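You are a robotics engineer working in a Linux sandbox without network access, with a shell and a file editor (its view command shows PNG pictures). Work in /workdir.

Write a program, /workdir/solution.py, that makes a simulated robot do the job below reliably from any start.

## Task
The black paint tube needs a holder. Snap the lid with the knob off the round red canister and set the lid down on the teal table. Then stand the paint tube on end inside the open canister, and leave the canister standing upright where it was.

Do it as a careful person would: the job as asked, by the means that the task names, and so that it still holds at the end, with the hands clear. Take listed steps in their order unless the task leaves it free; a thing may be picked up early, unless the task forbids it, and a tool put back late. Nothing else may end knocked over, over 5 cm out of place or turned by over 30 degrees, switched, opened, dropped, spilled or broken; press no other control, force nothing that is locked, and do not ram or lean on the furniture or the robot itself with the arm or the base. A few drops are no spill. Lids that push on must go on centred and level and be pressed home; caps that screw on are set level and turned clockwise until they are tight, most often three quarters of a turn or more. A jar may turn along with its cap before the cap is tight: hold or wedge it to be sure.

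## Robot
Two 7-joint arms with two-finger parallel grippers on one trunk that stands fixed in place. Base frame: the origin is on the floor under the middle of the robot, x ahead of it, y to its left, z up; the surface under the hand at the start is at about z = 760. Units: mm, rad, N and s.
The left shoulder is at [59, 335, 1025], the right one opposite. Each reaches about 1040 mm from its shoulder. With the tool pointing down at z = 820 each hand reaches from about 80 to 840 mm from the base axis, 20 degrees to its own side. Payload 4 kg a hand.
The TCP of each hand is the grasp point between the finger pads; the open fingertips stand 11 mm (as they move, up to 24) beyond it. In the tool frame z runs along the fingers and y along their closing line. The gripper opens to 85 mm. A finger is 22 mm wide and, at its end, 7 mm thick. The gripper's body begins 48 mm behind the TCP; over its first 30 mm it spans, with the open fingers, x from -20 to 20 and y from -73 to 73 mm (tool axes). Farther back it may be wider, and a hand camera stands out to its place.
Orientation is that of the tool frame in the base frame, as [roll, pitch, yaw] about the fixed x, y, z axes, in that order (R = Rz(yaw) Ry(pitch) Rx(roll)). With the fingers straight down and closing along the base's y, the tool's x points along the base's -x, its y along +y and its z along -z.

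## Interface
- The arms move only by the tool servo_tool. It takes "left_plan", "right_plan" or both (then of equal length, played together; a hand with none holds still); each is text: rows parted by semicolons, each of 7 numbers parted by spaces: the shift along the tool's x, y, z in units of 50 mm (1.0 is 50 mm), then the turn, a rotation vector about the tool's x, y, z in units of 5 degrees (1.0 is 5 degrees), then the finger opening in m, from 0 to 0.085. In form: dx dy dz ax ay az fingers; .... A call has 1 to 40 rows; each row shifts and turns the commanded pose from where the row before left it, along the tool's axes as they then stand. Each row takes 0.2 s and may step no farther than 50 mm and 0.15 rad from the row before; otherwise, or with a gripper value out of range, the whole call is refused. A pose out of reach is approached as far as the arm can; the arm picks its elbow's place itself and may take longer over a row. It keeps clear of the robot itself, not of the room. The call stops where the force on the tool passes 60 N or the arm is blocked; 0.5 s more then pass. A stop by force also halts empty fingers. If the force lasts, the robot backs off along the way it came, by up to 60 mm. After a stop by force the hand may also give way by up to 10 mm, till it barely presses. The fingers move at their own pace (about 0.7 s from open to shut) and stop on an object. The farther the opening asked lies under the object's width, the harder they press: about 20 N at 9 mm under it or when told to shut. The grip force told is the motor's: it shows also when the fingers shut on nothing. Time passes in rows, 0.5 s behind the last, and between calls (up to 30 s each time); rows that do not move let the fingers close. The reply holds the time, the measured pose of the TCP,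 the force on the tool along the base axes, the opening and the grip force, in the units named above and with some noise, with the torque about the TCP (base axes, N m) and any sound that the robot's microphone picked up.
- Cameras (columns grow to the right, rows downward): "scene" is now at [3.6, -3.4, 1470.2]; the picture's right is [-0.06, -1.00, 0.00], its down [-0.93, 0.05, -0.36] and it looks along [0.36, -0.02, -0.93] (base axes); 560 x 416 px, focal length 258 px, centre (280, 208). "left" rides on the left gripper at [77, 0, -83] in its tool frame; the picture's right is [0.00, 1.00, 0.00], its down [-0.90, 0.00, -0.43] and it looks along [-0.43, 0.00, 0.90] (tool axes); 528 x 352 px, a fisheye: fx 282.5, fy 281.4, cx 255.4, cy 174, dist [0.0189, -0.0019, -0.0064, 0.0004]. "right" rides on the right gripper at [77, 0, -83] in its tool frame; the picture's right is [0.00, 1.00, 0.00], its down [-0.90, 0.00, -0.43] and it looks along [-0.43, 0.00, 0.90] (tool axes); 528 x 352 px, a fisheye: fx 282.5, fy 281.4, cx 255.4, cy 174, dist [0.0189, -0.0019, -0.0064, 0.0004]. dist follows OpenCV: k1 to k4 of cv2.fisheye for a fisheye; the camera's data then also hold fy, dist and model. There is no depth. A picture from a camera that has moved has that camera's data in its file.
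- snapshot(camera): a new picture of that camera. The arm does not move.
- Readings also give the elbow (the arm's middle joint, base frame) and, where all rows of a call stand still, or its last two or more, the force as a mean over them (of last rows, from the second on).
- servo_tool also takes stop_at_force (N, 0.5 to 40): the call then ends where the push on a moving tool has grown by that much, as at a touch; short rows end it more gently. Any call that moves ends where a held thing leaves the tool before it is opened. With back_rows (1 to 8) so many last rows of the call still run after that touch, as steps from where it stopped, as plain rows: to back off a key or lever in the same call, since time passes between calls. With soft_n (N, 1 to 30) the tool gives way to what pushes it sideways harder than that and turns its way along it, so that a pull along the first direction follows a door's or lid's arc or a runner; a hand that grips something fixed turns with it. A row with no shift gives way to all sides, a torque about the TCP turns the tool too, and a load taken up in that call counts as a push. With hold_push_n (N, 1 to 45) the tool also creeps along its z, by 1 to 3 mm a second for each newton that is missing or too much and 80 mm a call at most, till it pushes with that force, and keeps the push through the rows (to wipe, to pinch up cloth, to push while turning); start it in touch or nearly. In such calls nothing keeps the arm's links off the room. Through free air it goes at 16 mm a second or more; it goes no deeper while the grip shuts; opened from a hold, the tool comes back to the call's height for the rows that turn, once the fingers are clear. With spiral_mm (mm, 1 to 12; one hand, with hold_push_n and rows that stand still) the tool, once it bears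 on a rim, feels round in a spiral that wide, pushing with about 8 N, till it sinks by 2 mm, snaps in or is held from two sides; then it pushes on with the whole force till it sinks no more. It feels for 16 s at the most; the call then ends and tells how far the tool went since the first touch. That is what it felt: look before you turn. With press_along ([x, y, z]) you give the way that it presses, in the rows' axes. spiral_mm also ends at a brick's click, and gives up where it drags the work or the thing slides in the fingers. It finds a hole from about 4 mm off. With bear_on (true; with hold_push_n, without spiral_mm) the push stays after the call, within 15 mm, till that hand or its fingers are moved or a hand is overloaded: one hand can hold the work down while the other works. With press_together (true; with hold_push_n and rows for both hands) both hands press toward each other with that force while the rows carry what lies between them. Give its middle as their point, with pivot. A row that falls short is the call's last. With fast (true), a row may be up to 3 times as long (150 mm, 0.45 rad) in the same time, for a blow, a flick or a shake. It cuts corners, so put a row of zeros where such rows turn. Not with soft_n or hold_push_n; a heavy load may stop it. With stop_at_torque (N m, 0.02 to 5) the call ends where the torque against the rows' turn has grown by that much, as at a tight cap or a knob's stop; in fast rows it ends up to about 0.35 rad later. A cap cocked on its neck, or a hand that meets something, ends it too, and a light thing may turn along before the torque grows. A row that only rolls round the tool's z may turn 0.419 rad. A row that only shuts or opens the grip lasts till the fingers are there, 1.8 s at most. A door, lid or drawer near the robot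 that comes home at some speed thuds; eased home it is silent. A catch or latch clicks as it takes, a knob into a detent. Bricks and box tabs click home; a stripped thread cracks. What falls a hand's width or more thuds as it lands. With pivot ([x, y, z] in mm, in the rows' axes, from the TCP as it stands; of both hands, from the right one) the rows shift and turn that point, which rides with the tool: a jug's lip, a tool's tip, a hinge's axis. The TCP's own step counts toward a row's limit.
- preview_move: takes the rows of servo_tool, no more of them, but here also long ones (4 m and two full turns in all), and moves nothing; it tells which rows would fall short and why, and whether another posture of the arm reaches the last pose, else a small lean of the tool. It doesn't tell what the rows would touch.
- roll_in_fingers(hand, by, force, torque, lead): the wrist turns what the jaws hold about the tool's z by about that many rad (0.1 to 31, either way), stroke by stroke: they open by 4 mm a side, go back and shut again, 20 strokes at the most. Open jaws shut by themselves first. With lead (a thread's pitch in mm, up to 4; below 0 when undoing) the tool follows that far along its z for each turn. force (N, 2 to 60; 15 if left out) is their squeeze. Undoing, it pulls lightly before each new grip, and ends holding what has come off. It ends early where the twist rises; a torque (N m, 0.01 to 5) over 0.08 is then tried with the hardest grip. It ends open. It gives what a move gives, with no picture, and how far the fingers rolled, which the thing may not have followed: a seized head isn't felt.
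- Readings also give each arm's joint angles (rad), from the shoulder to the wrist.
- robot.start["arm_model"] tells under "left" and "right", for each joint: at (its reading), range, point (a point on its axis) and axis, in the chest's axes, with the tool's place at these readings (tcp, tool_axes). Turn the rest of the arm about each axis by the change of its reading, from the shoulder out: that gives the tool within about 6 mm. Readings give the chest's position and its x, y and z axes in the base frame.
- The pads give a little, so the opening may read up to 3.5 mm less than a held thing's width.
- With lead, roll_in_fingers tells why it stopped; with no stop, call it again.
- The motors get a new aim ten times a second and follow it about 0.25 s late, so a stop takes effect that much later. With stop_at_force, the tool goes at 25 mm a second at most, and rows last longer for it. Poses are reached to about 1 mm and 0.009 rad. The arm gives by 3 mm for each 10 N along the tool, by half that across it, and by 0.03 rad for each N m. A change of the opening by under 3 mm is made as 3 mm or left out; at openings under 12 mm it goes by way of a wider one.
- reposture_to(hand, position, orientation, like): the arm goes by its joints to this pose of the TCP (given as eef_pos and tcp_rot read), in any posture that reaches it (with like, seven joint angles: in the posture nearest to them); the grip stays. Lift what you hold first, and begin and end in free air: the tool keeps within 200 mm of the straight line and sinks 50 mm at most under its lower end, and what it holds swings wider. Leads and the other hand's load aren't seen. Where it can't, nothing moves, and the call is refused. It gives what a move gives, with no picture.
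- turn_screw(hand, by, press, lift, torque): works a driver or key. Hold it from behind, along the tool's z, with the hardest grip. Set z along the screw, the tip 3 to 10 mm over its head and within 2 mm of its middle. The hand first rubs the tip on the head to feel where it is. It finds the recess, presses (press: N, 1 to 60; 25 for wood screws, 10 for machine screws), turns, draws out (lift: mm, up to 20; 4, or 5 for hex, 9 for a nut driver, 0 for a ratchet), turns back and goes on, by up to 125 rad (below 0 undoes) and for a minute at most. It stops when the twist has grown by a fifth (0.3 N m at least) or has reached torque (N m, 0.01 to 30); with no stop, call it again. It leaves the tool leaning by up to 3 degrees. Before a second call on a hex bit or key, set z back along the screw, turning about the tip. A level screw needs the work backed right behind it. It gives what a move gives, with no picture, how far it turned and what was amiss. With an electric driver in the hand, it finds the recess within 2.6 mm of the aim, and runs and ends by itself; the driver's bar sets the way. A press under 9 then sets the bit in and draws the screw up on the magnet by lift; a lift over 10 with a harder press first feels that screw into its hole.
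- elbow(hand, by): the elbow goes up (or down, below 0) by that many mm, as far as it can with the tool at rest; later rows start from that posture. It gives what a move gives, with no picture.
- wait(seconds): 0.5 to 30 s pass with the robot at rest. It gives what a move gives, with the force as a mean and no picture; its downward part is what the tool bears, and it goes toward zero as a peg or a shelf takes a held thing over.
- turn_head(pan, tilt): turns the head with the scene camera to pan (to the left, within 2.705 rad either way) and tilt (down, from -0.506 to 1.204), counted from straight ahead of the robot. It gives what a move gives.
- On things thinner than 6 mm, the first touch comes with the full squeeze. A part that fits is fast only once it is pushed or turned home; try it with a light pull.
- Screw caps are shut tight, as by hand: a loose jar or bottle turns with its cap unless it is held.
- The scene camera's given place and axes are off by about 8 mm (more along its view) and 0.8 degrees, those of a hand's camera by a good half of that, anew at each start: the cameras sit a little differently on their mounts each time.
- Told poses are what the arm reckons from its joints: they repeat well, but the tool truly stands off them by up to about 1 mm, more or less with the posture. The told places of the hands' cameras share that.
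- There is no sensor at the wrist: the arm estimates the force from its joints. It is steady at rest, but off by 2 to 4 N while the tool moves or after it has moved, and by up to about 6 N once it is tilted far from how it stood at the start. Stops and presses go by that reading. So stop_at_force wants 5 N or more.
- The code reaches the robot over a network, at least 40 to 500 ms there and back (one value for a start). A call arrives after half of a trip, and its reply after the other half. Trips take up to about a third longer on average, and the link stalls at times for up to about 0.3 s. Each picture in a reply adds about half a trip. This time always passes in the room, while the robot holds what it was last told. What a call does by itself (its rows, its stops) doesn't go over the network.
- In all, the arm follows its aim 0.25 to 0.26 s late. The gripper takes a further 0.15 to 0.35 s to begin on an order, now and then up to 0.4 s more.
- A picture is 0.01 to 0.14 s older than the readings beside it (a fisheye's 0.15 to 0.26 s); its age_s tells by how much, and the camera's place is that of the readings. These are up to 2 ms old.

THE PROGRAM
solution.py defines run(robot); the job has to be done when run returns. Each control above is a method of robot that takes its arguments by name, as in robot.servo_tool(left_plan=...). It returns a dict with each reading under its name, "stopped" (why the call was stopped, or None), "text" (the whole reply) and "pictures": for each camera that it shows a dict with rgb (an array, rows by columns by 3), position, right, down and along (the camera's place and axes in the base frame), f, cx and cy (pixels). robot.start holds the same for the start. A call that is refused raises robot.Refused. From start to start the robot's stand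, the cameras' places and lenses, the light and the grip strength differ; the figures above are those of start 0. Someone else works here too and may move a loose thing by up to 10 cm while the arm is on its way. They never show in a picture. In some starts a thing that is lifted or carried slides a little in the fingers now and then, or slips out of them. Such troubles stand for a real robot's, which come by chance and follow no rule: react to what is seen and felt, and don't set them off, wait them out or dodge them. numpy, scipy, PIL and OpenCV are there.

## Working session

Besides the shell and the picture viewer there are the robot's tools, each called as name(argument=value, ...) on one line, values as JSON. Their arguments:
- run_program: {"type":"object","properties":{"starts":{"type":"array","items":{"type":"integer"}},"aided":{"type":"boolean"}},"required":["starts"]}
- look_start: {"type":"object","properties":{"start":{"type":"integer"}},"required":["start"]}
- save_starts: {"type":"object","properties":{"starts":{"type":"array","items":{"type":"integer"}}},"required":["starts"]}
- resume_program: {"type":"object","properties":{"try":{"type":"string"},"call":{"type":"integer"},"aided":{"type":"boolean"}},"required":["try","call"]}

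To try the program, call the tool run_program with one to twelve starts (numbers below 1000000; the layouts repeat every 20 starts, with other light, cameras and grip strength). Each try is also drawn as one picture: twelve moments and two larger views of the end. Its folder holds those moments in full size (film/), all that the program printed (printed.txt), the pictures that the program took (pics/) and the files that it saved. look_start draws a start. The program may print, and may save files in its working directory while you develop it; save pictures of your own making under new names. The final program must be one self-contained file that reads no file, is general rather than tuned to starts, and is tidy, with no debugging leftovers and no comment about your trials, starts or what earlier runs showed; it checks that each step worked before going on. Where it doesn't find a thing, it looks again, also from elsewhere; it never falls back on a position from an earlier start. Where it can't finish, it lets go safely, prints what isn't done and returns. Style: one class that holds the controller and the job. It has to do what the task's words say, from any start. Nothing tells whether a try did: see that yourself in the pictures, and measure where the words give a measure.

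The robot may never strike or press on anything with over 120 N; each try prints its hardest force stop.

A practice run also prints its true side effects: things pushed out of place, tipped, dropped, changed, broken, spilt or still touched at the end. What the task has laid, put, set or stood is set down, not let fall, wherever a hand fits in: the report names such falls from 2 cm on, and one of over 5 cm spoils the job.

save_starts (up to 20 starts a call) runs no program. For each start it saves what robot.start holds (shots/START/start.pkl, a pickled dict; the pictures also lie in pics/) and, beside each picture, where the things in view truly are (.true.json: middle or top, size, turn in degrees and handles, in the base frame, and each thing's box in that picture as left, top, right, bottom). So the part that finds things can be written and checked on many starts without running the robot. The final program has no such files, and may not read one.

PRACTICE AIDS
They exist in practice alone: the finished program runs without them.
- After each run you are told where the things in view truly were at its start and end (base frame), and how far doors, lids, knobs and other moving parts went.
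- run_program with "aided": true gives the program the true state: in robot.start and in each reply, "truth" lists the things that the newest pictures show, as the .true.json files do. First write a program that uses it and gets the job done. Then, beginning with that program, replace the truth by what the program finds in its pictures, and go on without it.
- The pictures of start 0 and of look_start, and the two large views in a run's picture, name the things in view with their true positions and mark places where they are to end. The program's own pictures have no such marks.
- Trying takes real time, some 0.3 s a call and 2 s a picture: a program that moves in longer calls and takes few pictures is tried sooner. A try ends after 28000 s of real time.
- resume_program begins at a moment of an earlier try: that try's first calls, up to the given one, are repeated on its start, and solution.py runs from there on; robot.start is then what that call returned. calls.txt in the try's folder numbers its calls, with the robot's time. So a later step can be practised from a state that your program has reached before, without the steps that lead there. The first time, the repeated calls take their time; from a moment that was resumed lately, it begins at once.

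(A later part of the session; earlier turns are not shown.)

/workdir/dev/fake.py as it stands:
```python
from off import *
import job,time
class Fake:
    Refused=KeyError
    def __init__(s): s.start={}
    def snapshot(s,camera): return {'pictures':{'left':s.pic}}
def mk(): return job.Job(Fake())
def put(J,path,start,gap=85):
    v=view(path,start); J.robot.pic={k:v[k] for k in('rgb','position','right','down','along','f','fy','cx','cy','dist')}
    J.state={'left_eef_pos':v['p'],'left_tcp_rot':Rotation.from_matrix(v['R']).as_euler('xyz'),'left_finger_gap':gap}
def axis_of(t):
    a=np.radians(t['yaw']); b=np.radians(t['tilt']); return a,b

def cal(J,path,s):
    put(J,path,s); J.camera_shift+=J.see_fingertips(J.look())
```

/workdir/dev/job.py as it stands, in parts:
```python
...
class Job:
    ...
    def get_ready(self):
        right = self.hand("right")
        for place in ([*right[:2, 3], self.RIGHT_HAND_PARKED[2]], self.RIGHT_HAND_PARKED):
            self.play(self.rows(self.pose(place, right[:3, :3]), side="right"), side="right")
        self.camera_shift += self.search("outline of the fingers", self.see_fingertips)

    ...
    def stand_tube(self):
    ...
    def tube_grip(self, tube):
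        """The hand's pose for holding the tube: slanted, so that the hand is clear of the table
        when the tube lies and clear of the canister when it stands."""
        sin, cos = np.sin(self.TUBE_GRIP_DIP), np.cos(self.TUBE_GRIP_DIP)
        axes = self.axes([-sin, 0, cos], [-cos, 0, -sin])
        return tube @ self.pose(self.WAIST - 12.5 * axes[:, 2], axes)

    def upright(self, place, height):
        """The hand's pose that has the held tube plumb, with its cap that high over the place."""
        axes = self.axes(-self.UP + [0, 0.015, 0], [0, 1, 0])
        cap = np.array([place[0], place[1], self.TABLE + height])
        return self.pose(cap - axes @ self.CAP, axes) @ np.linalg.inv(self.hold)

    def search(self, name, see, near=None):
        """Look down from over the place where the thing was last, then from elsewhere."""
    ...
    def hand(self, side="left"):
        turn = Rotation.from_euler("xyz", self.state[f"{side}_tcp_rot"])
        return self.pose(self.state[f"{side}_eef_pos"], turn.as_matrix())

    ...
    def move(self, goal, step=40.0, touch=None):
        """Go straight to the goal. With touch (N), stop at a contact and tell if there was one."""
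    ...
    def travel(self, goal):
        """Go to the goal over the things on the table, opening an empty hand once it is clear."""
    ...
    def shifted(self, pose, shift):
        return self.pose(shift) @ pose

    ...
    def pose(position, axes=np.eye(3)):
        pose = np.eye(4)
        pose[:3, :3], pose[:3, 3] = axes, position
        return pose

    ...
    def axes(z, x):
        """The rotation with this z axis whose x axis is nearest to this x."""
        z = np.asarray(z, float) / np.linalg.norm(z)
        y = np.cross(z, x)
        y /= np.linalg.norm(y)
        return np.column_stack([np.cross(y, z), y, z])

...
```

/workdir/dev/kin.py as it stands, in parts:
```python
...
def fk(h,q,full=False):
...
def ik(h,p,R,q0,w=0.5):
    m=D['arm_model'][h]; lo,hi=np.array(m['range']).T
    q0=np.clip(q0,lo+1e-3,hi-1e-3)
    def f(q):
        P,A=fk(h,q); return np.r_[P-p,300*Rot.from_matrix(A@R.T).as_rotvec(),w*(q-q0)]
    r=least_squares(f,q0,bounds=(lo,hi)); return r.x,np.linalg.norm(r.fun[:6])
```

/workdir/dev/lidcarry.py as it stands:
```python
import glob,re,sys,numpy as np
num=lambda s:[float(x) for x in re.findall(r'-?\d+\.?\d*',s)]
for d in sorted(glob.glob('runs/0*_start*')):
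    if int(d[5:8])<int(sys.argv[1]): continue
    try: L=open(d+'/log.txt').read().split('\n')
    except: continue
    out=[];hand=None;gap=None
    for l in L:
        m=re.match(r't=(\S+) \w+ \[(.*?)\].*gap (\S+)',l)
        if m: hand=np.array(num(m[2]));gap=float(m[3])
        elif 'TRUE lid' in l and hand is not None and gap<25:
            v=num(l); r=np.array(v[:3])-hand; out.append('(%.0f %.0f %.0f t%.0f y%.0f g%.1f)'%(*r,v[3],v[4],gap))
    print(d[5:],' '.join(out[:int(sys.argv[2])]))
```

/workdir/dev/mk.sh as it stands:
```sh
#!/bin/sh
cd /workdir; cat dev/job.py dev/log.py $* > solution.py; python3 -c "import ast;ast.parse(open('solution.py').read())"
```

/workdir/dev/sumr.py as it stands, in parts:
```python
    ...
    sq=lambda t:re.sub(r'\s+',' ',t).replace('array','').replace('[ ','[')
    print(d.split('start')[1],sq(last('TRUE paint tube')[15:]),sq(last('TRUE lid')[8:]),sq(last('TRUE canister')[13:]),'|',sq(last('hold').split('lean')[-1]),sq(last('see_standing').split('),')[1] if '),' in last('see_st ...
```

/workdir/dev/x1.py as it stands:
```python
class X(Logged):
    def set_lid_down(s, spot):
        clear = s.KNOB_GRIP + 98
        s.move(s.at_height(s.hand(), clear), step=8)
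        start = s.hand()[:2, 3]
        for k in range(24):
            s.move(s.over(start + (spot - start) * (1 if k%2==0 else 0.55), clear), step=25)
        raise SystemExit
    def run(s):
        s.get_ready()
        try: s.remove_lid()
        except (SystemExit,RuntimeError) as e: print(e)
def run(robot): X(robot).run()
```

View /workdir/v/a.png

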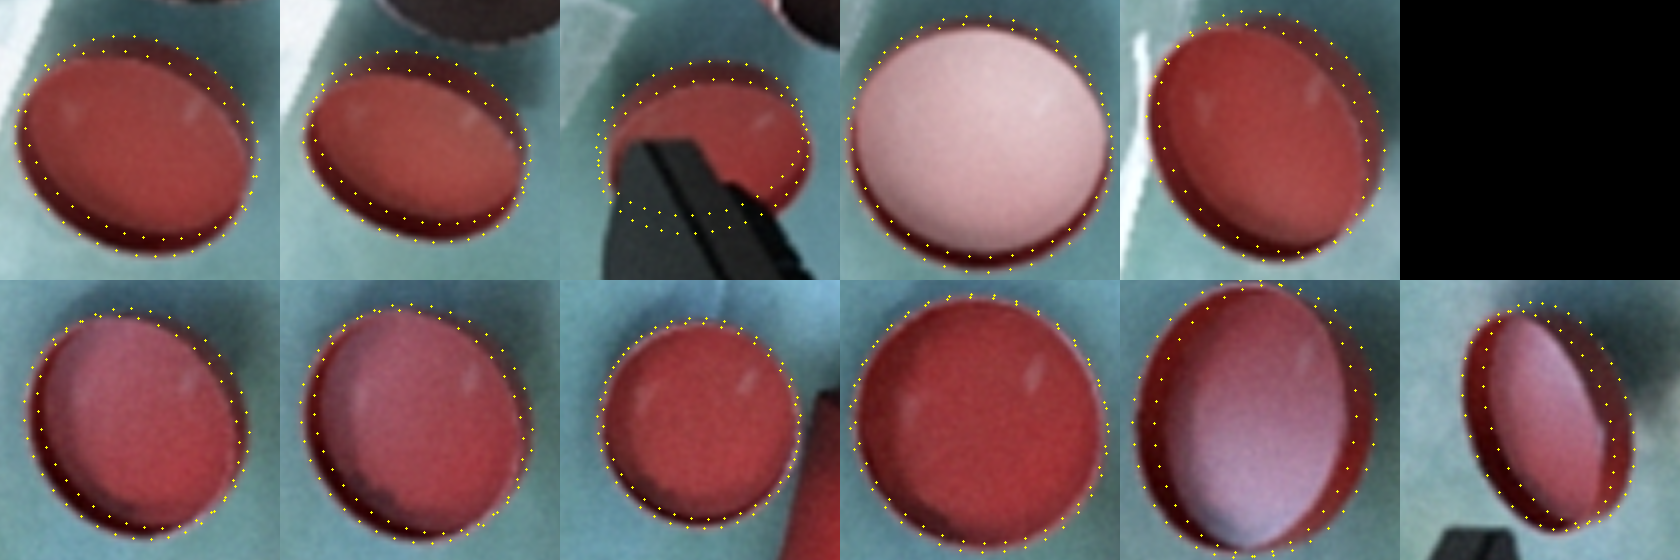

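```bash
cd /workdir && cat > dev/x2.py <<'E'
class X(Logged):
    def put_tube_in(s):
        s.travel(s.upright(s.canister - [0, 100, 0], 110))
        for k in range(30):
            s.move(s.shifted(s.hand(),[0,-80 if k%2==0 else 80,0]), step=25)
            s.robot.snapshot
        raise SystemExit
    def run(s):
        s.get_ready()
        s.canister=s.search("lid", s.see_lid)
        try: s.stand_tube()
        except (SystemExit,RuntimeError) as e: print(e)
def run(robot): X(robot).run()
E
sh dev/mk.sh dev/x2.py
```

```text
(no output)
```

run_program(starts=[21,19,23], aided=true)

```text
start 21: the program ran to its end; ended at 70 s after 48 calls; force stops 0; side effects: paint tube is still touched; picture: runs/017_start21/film.png
truly, at the start (base frame, mm): canister middle [420.0, 110.0, 800.0], turned 90.0 degrees; paint tube middle [379.0, -140.0, 775.0], turned 160.0 degrees; box lid middle [620.0, 350.0, 857.0], turned 102.0 degrees; stapler arm middle [419.0, 331.0, 801.0], turned to -0.0 degrees (shut 0.0, open 9.0); lid middle [420.0, 110.0, 848.0], turned 90.0 degrees; stapler middle [420.0, 330.0, 776.0], turned 110.0 degrees; gift box middle [620.0, 350.0, 808.0], turned 102.0 degrees; disc sander plug middle [482.0, 600.0, 845.0], turned 90.0 degrees; craft kit in cellophane middle [585.0, -81.0, 765.0], turned 66.0 degrees; craft kit in cellophane middle [604.0, -208.0, 768.0], turned 68.0 degrees
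truly, at the end (base frame, mm): canister middle [420.0, 110.0, 800.0], turned 90.0 degrees; paint tube middle [422.0, 9.0, 938.0], turned -18.0 degrees; oval tin top [420.0, 110.0, 764.0], turned 90.0 degrees; lid middle [420.0, 110.0, 848.0], turned 90.0 degrees; craft kit in cellophane middle [585.0, -81.0, 765.0], turned 66.0 degrees; stapler arm middle [419.0, 331.0, 801.0], turned to -0.0 degrees (shut 0.0, open 9.0); paper gift bag middle [512.0, -514.0, 874.0]; stapler middle [420.0, 330.0, 776.0], turned 110.0 degrees; craft kit in cellophane middle [604.0, -208.0, 768.0], turned 68.0 degrees; box lid middle [620.0, 350.0, 857.0], turned 102.0 degrees; paper gift bag middle [608.0, -506.0, 874.0]; paper gift bag middle [534.0, -647.0, 874.0]; gift box middle [620.0, 350.0, 808.0], turned 102.0 degrees; paper gift bag middle [608.0, -639.0, 874.0]
truly, parts that move: stapler arm turns from 0 (shut) to 9 (open) degrees: -0 at the start, -0 to -0 on the way, -0 at the end

start 19: the program ran to its end; ended at 73 s after 48 calls; force stops 0; side effects: paint tube is still touched; picture: runs/017_start19/film.png
truly, at the start (base frame, mm): canister middle [320.0, 110.0, 800.0], turned 90.0 degrees; paint tube middle [279.0, -140.0, 775.0], turned 160.0 degrees; lid middle [320.0, 110.0, 848.0], turned 90.0 degrees; box lid middle [520.0, 350.0, 857.0], turned 102.0 degrees; stapler arm middle [320.0, 331.0, 801.0], turned to -0.0 degrees (shut 0.0, open 9.0); craft kit in cellophane middle [485.0, -81.0, 765.0], turned 66.0 degrees; gift box middle [520.0, 350.0, 808.0], turned 102.0 degrees; craft kit in cellophane middle [504.0, -208.0, 768.0], turned 68.0 degrees; stapler middle [320.0, 330.0, 776.0], turned 110.0 degrees; craft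 kit in cellophane middle [641.0, -127.0, 771.0], turned 66.0 degrees; craft kit in cellophane middle [627.0, -270.0, 773.0], turned 75.0 degrees
truly, at the end (base frame, mm): canister middle [320.0, 110.0, 800.0], turned 90.0 degrees; paint tube middle [321.0, 8.0, 937.0], turned 14.0 degrees; oval tin top [320.0, 110.0, 764.0], turned 90.0 degrees; lid middle [320.0, 110.0, 848.0], turned 90.0 degrees; craft kit in cellophane middle [485.0, -81.0, 765.0], turned 66.0 degrees; paper gift bag middle [411.0, -514.0, 874.0]; stapler arm middle [320.0, 331.0, 801.0], turned to -0.0 degrees (shut 0.0, open 9.0); paper gift bag middle [508.0, -507.0, 874.0]; paper gift bag middle [434.0, -648.0, 874.0]; stapler middle [320.0, 330.0, 776.0], turned 110.0 degrees; craft kit in cellophane middle [504.0, -208.0, 768.0], turned 68.0 degrees; paper gift bag middle [587.0, -509.0, 874.0]; paper gift bag middle [508.0, -640.0, 874.0]; box lid middle [520.0, 350.0, 857.0], turned 102.0 degrees; gift box middle [520.0, 350.0, 808.0], turned 102.0 degrees; paper gift bag middle [583.0, -643.0, 874.0]
truly, parts that move: stapler arm turns from 0 (shut) to 9 (open) degrees: -0 at the start, -0 to -0 on the way, -0 at the end

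start 23: the program ran to its end; ended at 81 s after 48 calls; force stops 0; side effects: paint tube is still touched; picture: runs/017_start23/film.png
truly, at the start (base frame, mm): canister middle [320.0, 110.0, 800.0], turned 90.0 degrees; paint tube middle [279.0, -140.0, 775.0], turned 160.0 degrees; box lid middle [520.0, 350.0, 857.0], turned 102.0 degrees; gift box middle [520.0, 350.0, 808.0], turned 102.0 degrees; craft kit in cellophane middle [485.0, -81.0, 765.0], turned 66.0 degrees; stapler arm middle [320.0, 331.0, 801.0], turned to -0.0 degrees (shut 0.0, open 9.0); lid middle [320.0, 110.0, 848.0], turned 90.0 degrees; craft kit in cellophane middle [504.0, -208.0, 768.0], turned 68.0 degrees; stapler middle [320.0, 330.0, 776.0], turned 110.0 degrees; craft kit in cellophane middle [641.0, -127.0, 771.0], turned 66.0 degrees; disc sander plug middle [382.0, 600.0, 845.0], turned 90.0 degrees; craft kit in cellophane middle [627.0, -270.0, 773.0], turned 75.0 degrees; disc sander cord middle [543.0, 572.0, 768.0]; paper gift bag middle [508.0, -507.0, 874.0]
truly, at the end (base frame, mm): canister middle [320.0, 110.0, 800.0], turned 90.0 degrees; paint tube middle [321.0, 5.0, 936.0], turned 66.0 degrees; lid middle [320.0, 110.0, 848.0], turned 90.0 degrees; craft kit in cellophane middle [485.0, -81.0, 765.0], turned 66.0 degrees; paper gift bag middle [411.0, -514.0, 874.0]; stapler arm middle [320.0, 331.0, 801.0], turned to -0.0 degrees (shut 0.0, open 9.0); paper gift bag middle [508.0, -507.0, 874.0]; paper gift bag middle [434.0, -648.0, 874.0]; stapler middle [320.0, 330.0, 776.0], turned 110.0 degrees; craft kit in cellophane middle [504.0, -208.0, 768.0], turned 68.0 degrees; paper gift bag middle [587.0, -509.0, 874.0];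 paper gift bag middle [508.0, -640.0, 874.0]; box lid middle [520.0, 350.0, 857.0], turned 102.0 degrees; gift box middle [520.0, 350.0, 808.0], turned 102.0 degrees; paper gift bag middle [583.0, -643.0, 874.0]; paper gift bag middle [657.0, -502.0, 874.0]
truly, parts that move: stapler arm turns from 0 (shut) to 9 (open) degrees: -0 at the start, -0 to -0 on the way, -0 at the end
```

```bash
cd /workdir && for s in 21 19 23; do echo $s; sed -n '22,$p' runs/017_start$s/log.txt | sed 's/ q \[[^]]*\]//; s/\] \[[^]]*\] gap/] gap/; s/TRUE paint tube//' | cut -c1-90 | tr -s ' ' | paste -sd' ' | sed 's/t=/\nt=/g' | awk 'NR<8 || NR%2==0 || /stopped/'; done
```

```text
21
 see_lying_tube (array([ 378.1, -139.2, 775. ]), array([ 53.8, -19.8, 0. ]), -20.2) 
t=20.3 play [ 348.1 -128.5 787.2] gap 35.5  
t=21.7 play [ 348.3 -128.7 817.6] gap 35.5   [ 380. -140. 806. 1. 160.] 
t=22.9 play [ 347.9 -128.7 899.7] gap 35.5   [ 379. -140. 888. 1. 160.] 
t=28.2 play [420.8 20.9 972.9] gap 35.5   [421. 9. 939. 88. -85.] 
t=29.6 play [420.9 -59.2 972.3] gap 35.5   [421. -71. 939. 88. -86.] 
t=31.0 play [420.8 20.8 972.8] gap 35.5   [421. 9. 939. 89. -85.] 
t=32.4 play [420.9 -59.1 972. ] gap 35.5   [421. -70. 938. 88. -86.] 
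t=35.2 play [420.7 -59.2 972.6] gap 35.5   [421. -70. 939. 88. -86.] 
t=38.0 play [420.5 -59.7 973.1] gap 35.5   [421. -71. 939. 88. -86.] 
t=40.8 play [420.6 -59.6 972.9] gap 35.5   [421. -71. 939. 88. -87.] 
t=43.6 play [420.9 -59.1 972.4] gap 35.5   [421. -71. 939. 88. -86.] 
t=46.4 play [420.6 -59.4 972. ] gap 35.5   [421. -70. 938. 90. -38.] 
t=49.1 play [420.8 -59.4 971.9] gap 35.3   [422. -70. 938. 90. 18.] 
t=52.0 play [420.8 -59.6 972.9] gap 34.3   [422. -71. 939. 90. -19.] 
t=54.7 play [420.5 -58.9 971.6] gap 34.3   [422. -71. 938. 90. -23.] 
t=57.5 play [420.6 -59.4 972.4] gap 34.3   [422. -71. 938. 90. -23.] 
t=60.5 play [420.9 -59.4 971.9] gap 34.3   [423. -71. 938. 90. -22.] 
t=63.3 play [420.3 -59.6 972.3] gap 34.3   [422. -71. 938. 90. -22.] 
t=66.1 play [420.8 -59.8 972. ] gap 34.3   [422. -71. 938. 90. -21.] 
t=68.8 play [420.4 -59.5 972. ] gap 34.3   [422. -71. 938. 90. -20.] 
19
 see_lying_tube (array([ 279.2, -140.3, 775. ]), array([ 53.8, -19.7, 0. ]), -20.1) 
t=21.1 play [ 247.5 -129.9 787.9] gap 35.6   [ 279. -141. 775. 1. 161.] 
t=22.5 play [ 247.6 -129.5 818.2] gap 35.6   [ 280. -140. 806. 1. 161.] 
t=23.8 play [ 247.5 -129.5 899.8] gap 35.6   [ 279. -140. 887. 1. 161.] 
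t=29.2 play [321. 19.3 972.4] gap 35.6   [320. 7. 938. 89. -55.] 
t=30.7 play [320.1 -60.8 972.6] gap 35.6   [319. -73. 938. 89. -56.] 
t=32.2 play [320.1 19.3 972.4] gap 35.6   [319. 7. 938. 89. -53.] 
t=33.6 play [320.2 -61.2 972.6] gap 35.6   [319. -73. 938. 89. -56.] 
t=36.5 play [320.8 -60.6 971.9] gap 35.6   [320. -73. 938. 89. -54.] 
t=39.5 play [320.6 -60.9 972.2] gap 35.6   [320. -73. 938. 89. -54.] 
t=42.4 play [320.2 -60.5 972.4] gap 35.6   [319. -72. 938. 89. -55.] 
t=45.3 play [320. -61.2 972.5] gap 35.6   [319. -73. 938. 89. -55.] 
t=48.2 play [320.7 -60.6 972.4] gap 35.6   [319. -73. 938. 89. -55.] 
t=51.2 play [320.3 -60.3 972.3] gap 35.6   [320. -72. 938. 91. 43.] 
t=54.1 play [320.6 -61.1 971.5] gap 35.6   [320. -72. 937. 91. 39.] 
t=57.0 play [320.8 -60.5 972.3] gap 35.3   [321. -71. 937. 91. 39.] 
t=59.9 play [319.9 -60.7 971.7] gap 35.3   [320. -71. 937. 91. 38.] 
t=62.8 play [320.2 -61. 971.7] gap 34.9   [320. -72. 937. 91. 30.] 
t=65.8 play [320.8 -61.4 971.5] gap 34.6   [321. -73. 937. 91. 13.] 
t=68.7 play [320.9 -61. 972.4] gap 34.6   [321. -72. 937. 91. 14.] 
t=71.6 play [320.4 -60.4 971.7] gap 34.6   [321. -72. 937. 91. 14.] 
23
 see_lying_tube (array([ 279. , -139.3, 775. ]), array([ 53.7, -20.1, 0. ]), -20.5) 
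t=27.3 play [ 248.4 -128. 787.6] gap 35.6   [ 279. -140. 775. 2. 160.] 
t=28.8 play [ 248. -128. 817.1] gap 35.6   [ 279. -140. 805. 1. 160.] 
t=30.1 play [ 247.8 -128.3 900.6] gap 35.6   [ 280. -140. 885. 6. 160.] 
t=35.6 play [320.2 19.7 971.4] gap 35.6   [320. 5. 937. 95. 88.] 
t=37.1 play [320. -60.3 971.6] gap 35.6   [320. -76. 937. 95. 89.] 
t=38.6 play [319.5 19.5 971. ] gap 35.2   [320. 5. 937. 96. 84.] 
t=40.1 play [319.8 -61. 971. ] gap 35.2   [321. -75. 937. 96. 84.] 
t=43.1 play [319.5 -60.8 971.9] gap 34.8   [321. -76. 937. 95. 77.] 
t=46.1 play [319.4 -61. 971.6] gap 34.8   [321. -76. 937. 95. 77.] 
t=49.1 play [320.4 -60.8 970.9] gap 34.8   [322. -76. 936. 95. 77.] 
t=52.2 play [319.8 -61. 970.9] gap 34.8   [321. -76. 936. 95. 77.] 
t=55.2 play [319.4 -60.6 971.1] gap 34.8   [321. -75. 936. 95. 77.] 
t=58.2 play [319.9 -60.4 971. ] gap 34.8   [321. -75. 936. 95. 77.] 
t=61.2 play [319.3 -60.5 971. ] gap 34.0   [321. -76. 936. 94. 67.] 
t=64.2 play [319.7 -60.6 971.7] gap 34.0   [321. -76. 937. 94. 67.] 
t=67.2 play [319.5 -60.8 971.2] gap 34.0   [321. -76. 937. 94. 67.] 
t=70.1 play [320.3 -60.4 971.5] gap 34.0   [322. -76. 937. 94. 67.] 
t=73.1 play [319.6 -60.9 970.9] gap 34.0   [321. -77. 936. 94. 66.] 
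t=76.1 play [320.4 -60.5 971.4] gap 34.0   [322. -76. 937. 94. 66.] 
t=79.1 play [320. -60.4 970.8] gap 34.0   [322. -76. 936. 94. 66.] 
```

```bash
cd /workdir && sed -i 's/^class X(Logged):/class X(Logged):\n    KNOB_GRIP=48.0/' dev/x1.py && sh dev/mk.sh dev/x1.py
```

```text
(no output)
```

run_program(starts=[21,19,23], aided=true)

```text
start 21: the program ran to its end; ended at 33 s after 25 calls; force stops 0; side effects: none; picture: runs/018_start21/film.png
truly, at the start (base frame, mm): canister middle [420.0, 110.0, 800.0], turned 90.0 degrees; paint tube middle [379.0, -140.0, 775.0], turned 160.0 degrees; box lid middle [620.0, 350.0, 857.0], turned 102.0 degrees; stapler arm middle [419.0, 331.0, 801.0], turned to -0.0 degrees (shut 0.0, open 9.0); lid middle [420.0, 110.0, 848.0], turned 90.0 degrees; stapler middle [420.0, 330.0, 776.0], turned 110.0 degrees; gift box middle [620.0, 350.0, 808.0], turned 102.0 degrees; disc sander plug middle [482.0, 600.0, 845.0], turned 90.0 degrees; craft kit in cellophane middle [585.0, -81.0, 765.0], turned 66.0 degrees; craft kit in cellophane middle [604.0, -208.0, 768.0], turned 68.0 degrees
truly, at the end (base frame, mm): canister middle [420.0, 110.0, 800.0], turned 90.0 degrees; paint tube middle [379.0, -140.0, 775.0], turned 160.0 degrees; oval tin top [420.0, 110.0, 764.0], turned 90.0 degrees; lid middle [549.0, 180.0, 782.0], turned 99.0 degrees; box lid middle [620.0, 350.0, 857.0], turned 102.0 degrees; stapler arm middle [419.0, 331.0, 801.0], turned to -0.0 degrees (shut 0.0, open 9.0); gift box middle [620.0, 350.0, 808.0], turned 102.0 degrees; stapler middle [420.0, 330.0, 776.0], turned 110.0 degrees; craft kit in cellophane middle [585.0, -81.0, 765.0], turned 66.0 degrees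; paper gift bag middle [512.0, -514.0, 874.0]; paper gift bag middle [608.0, -506.0, 874.0]; paper gift bag middle [534.0, -647.0, 874.0]; craft kit in cellophane middle [604.0, -208.0, 768.0], turned 68.0 degrees; craft kit in cellophane middle [741.0, -127.0, 771.0], turned 66.0 degrees; paper gift bag middle [608.0, -639.0, 874.0]
truly, parts that move: stapler arm turns from 0 (shut) to 9 (open) degrees: -0 at the start, -0 to -0 on the way, -0 at the end
what the hand held has slipped out

start 19: the program ran to its end; ended at 49 s after 35 calls; force stops 0; side effects: none; picture: runs/018_start19/film.png
truly, at the start (base frame, mm): canister middle [320.0, 110.0, 800.0], turned 90.0 degrees; paint tube middle [279.0, -140.0, 775.0], turned 160.0 degrees; lid middle [320.0, 110.0, 848.0], turned 90.0 degrees; box lid middle [520.0, 350.0, 857.0], turned 102.0 degrees; stapler arm middle [320.0, 331.0, 801.0], turned to -0.0 degrees (shut 0.0, open 9.0); craft kit in cellophane middle [485.0, -81.0, 765.0], turned 66.0 degrees; gift box middle [520.0, 350.0, 808.0], turned 102.0 degrees; craft kit in cellophane middle [504.0, -208.0, 768.0], turned 68.0 degrees; stapler middle [320.0, 330.0, 776.0], turned 110.0 degrees; craft kit in cellophane middle [641.0, -127.0, 771.0], turned 66.0 degrees; craft kit in cellophane middle [627.0, -270.0, 773.0], turned 75.0 degrees
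truly, at the end (base frame, mm): canister middle [320.0, 109.0, 800.0], turned 90.0 degrees; paint tube middle [279.0, -140.0, 775.0], turned 160.0 degrees; oval tin top [320.0, 109.0, 764.0], turned 90.0 degrees; lid middle [520.0, 157.0, 782.0], turned 94.0 degrees; box lid middle [520.0, 350.0, 857.0], turned 102.0 degrees; gift box middle [520.0, 350.0, 808.0], turned 102.0 degrees; stapler arm middle [320.0, 331.0, 801.0], turned to -0.0 degrees (shut 0.0, open 9.0); stapler middle [320.0, 330.0, 776.0], turned 110.0 degrees; craft kit in cellophane middle [485.0, -81.0, 765.0], turned 66.0 degrees; paper gift bag middle [411.0, -514.0, 874.0]; paper gift bag middle [508.0, -507.0, 874.0]; paper gift bag middle [434.0, -648.0, 874.0]; paper gift bag middle [587.0, -509.0, 874.0]; paper gift bag middle [508.0, -640.0, 874.0]; craft kit in cellophane middle [641.0, -127.0, 771.0], turned 66.0 degrees; kitchen scale middle [870.0, 280.0, 769.0], turned 94.0 degrees
truly, parts that move: stapler arm turns from 0 (shut) to 9 (open) degrees: -0 at the start, -0 to -0 on the way, -0 at the end
what the hand held has slipped out

start 23: the program ran to its end; ended at 45 s after 28 calls; force stops 0; side effects: none; picture: runs/018_start23/film.png
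truly, at the start (base frame, mm): canister middle [320.0, 110.0, 800.0], turned 90.0 degrees; paint tube middle [279.0, -140.0, 775.0], turned 160.0 degrees; box lid middle [520.0, 350.0, 857.0], turned 102.0 degrees; gift box middle [520.0, 350.0, 808.0], turned 102.0 degrees; craft kit in cellophane middle [485.0, -81.0, 765.0], turned 66.0 degrees; stapler arm middle [320.0, 331.0, 801.0], turned to -0.0 degrees (shut 0.0, open 9.0); lid middle [320.0, 110.0, 848.0], turned 90.0 degrees; craft kit in cellophane middle [504.0, -208.0, 768.0], turned 68.0 degrees; stapler middle [320.0, 330.0, 776.0], turned 110.0 degrees; craft kit in cellophane middle [641.0, -127.0, 771.0], turned 66.0 degrees; disc sander plug middle [382.0, 600.0, 845.0], turned 90.0 degrees; craft kit in cellophane middle [627.0, -270.0, 773.0], turned 75.0 degrees; disc sander cord middle [543.0, 572.0, 768.0]; paper gift bag middle [508.0, -507.0, 874.0]
truly, at the end (base frame, mm): canister middle [320.0, 109.0, 800.0], turned 90.0 degrees; paint tube middle [279.0, -140.0, 775.0], turned 160.0 degrees; oval tin top [320.0, 109.0, 764.0], turned 90.0 degrees; lid middle [499.0, 146.0, 782.0], turned 91.0 degrees; box lid middle [520.0, 350.0, 857.0], turned 102.0 degrees; gift box middle [520.0, 350.0, 808.0], turned 102.0 degrees; stapler arm middle [320.0, 331.0, 801.0], turned to -0.0 degrees (shut 0.0, open 9.0); stapler middle [320.0, 330.0, 776.0], turned 110.0 degrees; craft kit in cellophane middle [485.0, -81.0, 765.0], turned 66.0 degrees; paper gift bag middle [411.0, -514.0, 874.0]; paper gift bag middle [508.0, -507.0, 874.0]; paper gift bag middle [434.0, -648.0, 874.0]; paper gift bag middle [587.0, -509.0, 874.0]; craft kit in cellophane middle [641.0, -127.0, 771.0],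 turned 66.0 degrees; paper gift bag middle [508.0, -640.0, 874.0]; kitchen scale middle [870.0, 280.0, 769.0], turned 94.0 degrees
truly, parts that move: stapler arm turns from 0 (shut) to 9 (open) degrees: -0 at the start, -0 to -0 on the way, -0 at the end
what the hand held has slipped out
```

```bash
cd /workdir && python3 dev/lidcarry.py 18 30 | sed 's/ y90//g; s/-0 /0 /g'; sed -n 17,26p runs/018_start21/log.txt | cut -c1-200
```

```text
018_start19 (0 0 -28 t0 g20.5) (-1 0 -29 t0 g20.5) (-1 0 -28 t0 g20.5) (-1 1 -28 t0 g20.5) (-1 0 -29 t0 g20.5) (-1 0 -28 t0 g20.5) (0 0 -29 t0 g20.5) (-1 0 -29 t0 g20.5) (-1 0 -28 t0 g20.5) (-1 0 -28 t0 g20.5) (-1 0 -29 t0 g20.5) (-1 0 -29 t0 g20.5) (-1 0 -28 t0 g20.5) (0 0 -29 t0 g20.5) (-1 0 -28 t0 g20.5) (0 0 -28 t0 g20.5) (-1 0 -28 t0 g20.5) (0 1 -28 t0 g20.5) (22 1 -93 t8 y96 g20.5) (29 -1 -124 t0 y94 g0.0)
018_start21 (0 0 -28 t0 y91 g20.4) (1 1 -28 t0 y91 g20.4) (1 0 -29 t0 y91 g20.4) (0 0 -29 t0 y91 g20.4) (0 0 -29 t0 y91 g20.4) (1 0 -28 t0 y91 g20.4) (0 0 -29 t0 y91 g20.4) (1 0 -28 t0 y91 g20.4) (0 0 -29 t0 y91 g20.4) (30 40 -125 t0 y99 g0.0)
018_start23 (-1 -1 -28 t0 g20.4) (-1 0 -29 t0 g20.4) (-1 0 -29 t0 g20.4) (-1 0 -29 t0 g20.4) (-1 0 -29 t0 g20.4) (-1 0 -28 t0 g20.4) (0 0 -29 t0 g20.4) (0 0 -29 t0 g20.4) (0 0 -28 t0 g20.4) (0 -1 -29 t0 g20.4) (0 0 -29 t0 g20.4) (0 0 -28 t0 g20.4) (3 -10 -124 t0 y91 g0.0)
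   look 4 cal [ 0.9 -4.  -3.7]
   see_lid [419.2 110.  826. ]
t=14.4 play [419.2 110.  908.7] [-0.0, -0.0, -1.0] gap 50.4 q [-0.1  0.6 -0.9  1.8  0.5  1.   2.1] 
t=16.4 play [419.1 109.9 873.7] [-0.0, 0.01, -1.0] gap 50.4 q [-0.   0.7 -0.9  1.8  0.6  1.   2. ] 
   look 5 cal [ 0.9 -4.  -3.7]
t=18.2 play [420.1 109.6 876.5] [-0.0, 0.0, -1.0] gap 20.4 q [-0.   0.6 -0.9  1.8  0.6  1.   2. ] 
      TRUE lid [420. 110. 848.   0.  91.]
t=19.6 play [419.3 109.4 903.4] [-0.0, 0.0, -1.0] gap 20.4 q [-0.   0.6 -0.9  1.8  0.6  1.   2.1] ['heard: pop']
      TRUE lid [420. 110. 875.   0.  91.]
t=21.8 play [593.  163.1 905.9] [-0.0, 0.0, -1.0] gap 20.4 q [-0.1  0.9 -0.8  1.3  0.6  1.3  2.4] 
```

```bash
cd /workdir && for s in 20 25 27; do grep '^t=' runs/014_start$s/log.txt | tail -19 | cut -c1-130 | awk 'NR==1||NR==2||NR==5||NR>=7&&NR<=11||NR>=15'; echo; done
```

```text
t=36.5 play [ 543.6  108.3 1020.7] [0.0, 0.0, -1.0] gap 84.8 q [ 0.   0.7 -0.9  1.2  0.5  1.5  2.4] 
t=38.0 repo [ 370.4   59.3 1080.3] [-0.0, 0.0, -1.0] gap 84.8 q [ 0.   0.4 -1.   1.4  0.3  1.5  2.1] 
t=43.4 play [ 296.8 -179.6  877.5] [0.4, -0.14, -0.91] gap 84.8 q [ 0.9  0.8 -0.7  1.7  1.1  1.   1.4] 
t=48.2 play [ 296.7 -177.9  786.9] [0.39, -0.15, -0.91] gap 60.0 q [ 0.9  0.9 -0.6  1.7  1.3  0.8  1.2] 
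t=50.7 play [ 297.9 -178.   787.2] [0.39, -0.15, -0.91] gap 35.5 q [ 0.9  0.9 -0.6  1.7  1.3  0.8  1.2] 
t=52.1 play [ 296.8 -177.9  817.6] [0.39, -0.15, -0.91] gap 35.5 q [ 0.9  0.8 -0.6  1.7  1.2  0.9  1.2] 
t=53.3 play [ 297.8 -177.7  899.5] [0.39, -0.15, -0.91] gap 35.5 q [ 0.9  0.7 -0.7  1.6  1.1  1.   1.4] 
t=58.6 play [366.7  -2.3 972.9] [0.0, -0.9, -0.43] gap 35.5 q [-0.7  1.1 -1.4  2.3  0.1  0.1  1.2] 
t=66.1 play [364.3  67.8 878.9] [0.07, -0.85, -0.52] gap 35.5 q [-0.8  1.2 -1.2  2.4  0.3 -0.   1.3] 
t=68.2 play [363.7  67.1 869.7] [0.08, -0.85, -0.52] gap 35.5 q [-0.8  1.2 -1.2  2.4  0.3 -0.1  1.3] ['stopped in row 8 (left hand
t=71.0 play [363.7  68.4 870.1] [0.08, -0.85, -0.52] gap 59.7 q [-0.8  1.2 -1.2  2.4  0.3 -0.1  1.3] 
t=72.2 play [358.  136.  911.6] [0.08, -0.85, -0.52] gap 59.7 q [-1.1  1.1 -1.3  2.4  0.3  0.2  1.3] 
t=73.6 play [357.5 135.8 981.2] [0.08, -0.85, -0.52] gap 59.7 q [-1.2  1.  -1.6  2.3  0.2  0.4  1.2] 

t=51.8 play [ 591.7  159.8 1020.8] [0.0, 0.0, -1.0] gap 85.1 q [-0.1  0.8 -0.8  1.   0.5  1.5  2.5] 
t=53.6 repo [ 419.2  110.1 1080. ] [0.0, -0.0, -1.0] gap 85.1 q [-0.1  0.4 -1.   1.4  0.4  1.5  2.2] 
t=60.1 play [ 345.7 -128.9  876.1] [0.39, -0.15, -0.91] gap 85.1 q [ 0.7  0.7 -0.7  1.8  1.1  0.9  1.4] 
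t=65.3 play [ 349.  -127.3  787.2] [0.39, -0.15, -0.91] gap 60.0 q [ 0.8  0.8 -0.6  1.8  1.4  0.7  1.2] 
t=68.9 play [ 349.2 -127.6  787.5] [0.4, -0.15, -0.9] gap 35.6 q [ 0.8  0.8 -0.6  1.9  1.4  0.7  1.2] 
t=70.4 play [ 349.  -127.8  817.8] [0.4, -0.15, -0.9] gap 35.6 q [ 0.8  0.8 -0.6  1.8  1.3  0.8  1.3] 
t=71.7 play [ 348.5 -127.5  899.9] [0.4, -0.15, -0.91] gap 35.6 q [ 0.7  0.6 -0.7  1.8  1.1  0.9  1.5] 
t=77.1 play [417.4  49.  971.3] [-0.0, -0.9, -0.44] gap 35.6 q [-0.8  1.1 -1.4  2.1 -0.   0.3  1.4] 
t=85.3 play [413.8 119.8 877. ] [0.02, -0.87, -0.5] gap 35.6 q [-0.9  1.2 -1.2  2.2  0.1  0.3  1.5] 
t=87.5 play [414.  119.1 867.9] [0.03, -0.87, -0.5] gap 35.6 q [-0.9  1.3 -1.2  2.2  0.1  0.3  1.5] ['stopped in row 7 (left hand)
t=90.9 play [414.9 118.8 867.8] [0.03, -0.87, -0.5] gap 59.6 q [-0.9  1.3 -1.2  2.2  0.1  0.3  1.5] 
t=92.2 play [413.3 188.6 907.4] [0.03, -0.87, -0.5] gap 59.6 q [-1.1  1.2 -1.3  2.1  0.1  0.6  1.6] 
t=94.0 play [412.4 188.4 978.2] [0.03, -0.86, -0.5] gap 59.6 q [-1.2  1.1 -1.4  2.1  0.   0.7  1.5] 

t=41.1 play [ 491.7  164.2 1020.9] [-0.0, 0.0, -1.0] gap 84.8 q [-0.2  0.6 -0.9  1.4  0.4  1.4  2.4] 
t=42.7 repo [ 318.1  109.3 1079.8] [0.0, -0.0, -1.0] gap 84.8 q [-0.3  0.2 -1.1  1.7  0.2  1.4  2.2] 
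t=48.0 play [ 245.4 -125.6  877.5] [0.4, -0.15, -0.91] gap 84.8 q [ 0.9  0.6 -0.8  1.9  1.1  0.9  1.2] 
t=52.5 play [ 249.6 -127.7  787.9] [0.4, -0.15, -0.9] gap 60.8 q [ 1.   0.8 -0.6  1.9  1.4  0.8  0.9] 
t=55.0 play [ 249.6 -127.9  788.4] [0.4, -0.15, -0.9] gap 35.5 q [ 1.   0.8 -0.6  1.9  1.4  0.8  0.9] 
t=56.3 play [ 249.4 -128.2  818.5] [0.4, -0.14, -0.91] gap 35.5 q [ 1.   0.8 -0.7  1.9  1.3  0.9  1. ] 
t=57.5 play [ 249.9 -127.   899.6] [0.4, -0.14, -0.91] gap 35.5 q [ 0.9  0.6 -0.8  1.8  1.1  1.   1.3] 
t=63.1 play [314.5  53.  971.8] [-0.0, -0.9, -0.43] gap 35.5 q [-0.9  1.1 -1.5  2.4  0.1  0.1  1.2] 
t=70.9 play [315.7 123.8 875.7] [0.04, -0.89, -0.45] gap 35.5 q [-1.   1.3 -1.2  2.5  0.4  0.1  1.4] 
t=72.8 play [316.1 123.3 866.9] [0.04, -0.89, -0.45] gap 35.5 q [-1.   1.3 -1.2  2.5  0.4  0.1  1.4] ['stopped in row 6 (left hand
t=75.8 play [316.1 123.8 866.6] [0.04, -0.89, -0.45] gap 59.2 q [-1.   1.3 -1.2  2.5  0.4  0.1  1.4] 
t=76.8 play [312.4 195.7 903.2] [0.04, -0.89, -0.45] gap 59.2 q [-1.3  1.3 -1.4  2.4  0.3  0.5  1.4] 
t=78.4 play [312.3 195.3 973.3] [0.04, -0.89, -0.45] gap 59.2 q [-1.4  1.2 -1.6  2.3  0.2  0.6  1.3] 
```

```bash
cd /workdir && cat dev/kin.py
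```

```text
import numpy as np, pickle
from scipy.spatial.transform import Rotation as Rot
from scipy.optimize import least_squares
D=pickle.load(open('/workdir/shots/0/start.pkl','rb'))
def fk(h,q,full=False):
    m=D['arm_model'][h]; R=np.eye(3); t=np.zeros(3); pts=[]
    for a,p,ax,qi in zip(m['at'],m['point'],m['axis'],q):
        p=np.array(p); ax=np.array(ax); ax=ax/np.linalg.norm(ax)
        pts.append(R@p+t+[0,0,1024.8])
        Ri=Rot.from_rotvec(ax*(qi-a)).as_matrix()
        t=t+R@(p-Ri@p); R=R@Ri
    P=R@np.array(m['tcp'])+t+[0,0,1024.8]; A=R@np.array(m['tool_axes']).T
    return (P,A,pts) if full else (P,A)
def ik(h,p,R,q0,w=0.5):
    m=D['arm_model'][h]; lo,hi=np.array(m['range']).T
    q0=np.clip(q0,lo+1e-3,hi-1e-3)
    def f(q):
        P,A=fk(h,q); return np.r_[P-p,300*Rot.from_matrix(A@R.T).as_rotvec(),w*(q-q0)]
    r=least_squares(f,q0,bounds=(lo,hi)); return r.x,np.linalg.norm(r.fun[:6])
```

```bash
cd /workdir && cat > dev/t15.py <<'E'
from fake import *
import kin
J=mk(); J.hold=np.linalg.inv(J.tube_grip(np.eye(4)))
def up(place,h,az):
    top=np.array([np.sin(az),np.cos(az),0]); A=J.axes(-J.UP,top)
    return J.pose(np.array([*place,760+h])-A@J.CAP,A)@np.linalg.inv(J.hold)
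print(kin.fk('left',[-1,1.3,-1.2,2.5,.4,.1,1.4],True)[2])
for az in(0,15,30,45):
    print('az',az)
    for y in(210,180,150,110,60,0,-40):
        row=[]
        for x in(240,270,300,320,370,420,520):
            w=0
            for G in(up((x,y),0,np.radians(az)),up((x,y),4,np.radians(az))@J.pose([0,0,-80]),up((x,y),160,np.radians(az))):
                q,e=kin.ik('left',G[:3,3],G[:3,:3],np.array([-1,1.2,-1.2,2.3,.3,.3,1.3]),0.05)
                w=max(w,q[3]+(e if e>1 else 0))
            row.append('%5.2f'%w)
        print(y,*row)
E
python3 dev/t15.py
```

```text
[array([ 60. , 330. , 896.4]), array([  55.5,  332.9, 1024.8]), array([ 159.7,  506.9, 1081.1]), array([ 270.3,  674.9, 1143.1]), array([ 288.7,  484.2, 1060.6]), array([ 297.5,  388.6, 1015.9]), array([295.2, 238.7, 941.6])]
az 0
210  2.48  2.41  2.33  2.28  2.14  2.00  1.67
180  4.50  2.46  2.38  2.33  2.19  2.04  1.71
150 16.97  2.51  2.43  2.37  2.22  2.07  1.74
110 29.40  9.60  2.47  2.41  2.26  2.10  1.76
60 38.26 17.77  2.51  2.44  2.28  2.12  1.78
0 38.46 17.60  2.51  2.44  2.28  2.12  1.78
-40 40.75 19.92  2.51  2.45  2.29  2.13  1.79
az 15
210  2.31  2.23  2.14  2.08  1.93  1.77  1.40
180  2.36  2.27  2.18  2.12  1.97  1.80  1.43
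150  2.40  2.31  2.22  2.15  2.00  1.83  1.46
110  2.43  2.34  2.25  2.19  2.02  1.86  1.48
60  2.46  2.36  2.27  2.20  2.04  1.87  1.50
0  2.45  2.35  2.26  2.19  2.03  1.86  1.49
-40  2.41  2.32  2.23  2.17  2.01  1.84  1.47
az 30
210  2.15  2.06  1.96  1.90  1.73  1.55  1.11
180  2.18  2.09  1.99  1.93  1.76  1.57  1.14
150  2.21  2.11  2.02  1.95  1.78  1.59  1.16
110  2.23  2.13  2.03  1.97  1.79  1.61  1.18
60  2.23  2.14  2.04  1.97  1.80  1.61  1.18
0  2.21  2.11  2.01  1.95  1.78  1.59  1.16
-40  2.17  2.08  1.98  1.92  1.75  1.56  1.13
az 45
210  2.00  1.90  1.80  1.73  1.54  1.34 23.92
180  2.02  1.92  1.82  1.75  1.56  1.35 16.62
150  2.03  1.93  1.83  1.76  1.57  1.36 10.26
110  2.04  1.93  1.83  1.76  1.57  1.37  3.37
60  2.02  1.92  1.82  1.74  1.56  1.35  0.83
0  1.97  1.87  1.77  1.70  1.52  1.31  0.77
-40  1.93  1.83  1.73  1.66  1.47  1.26  0.71
```

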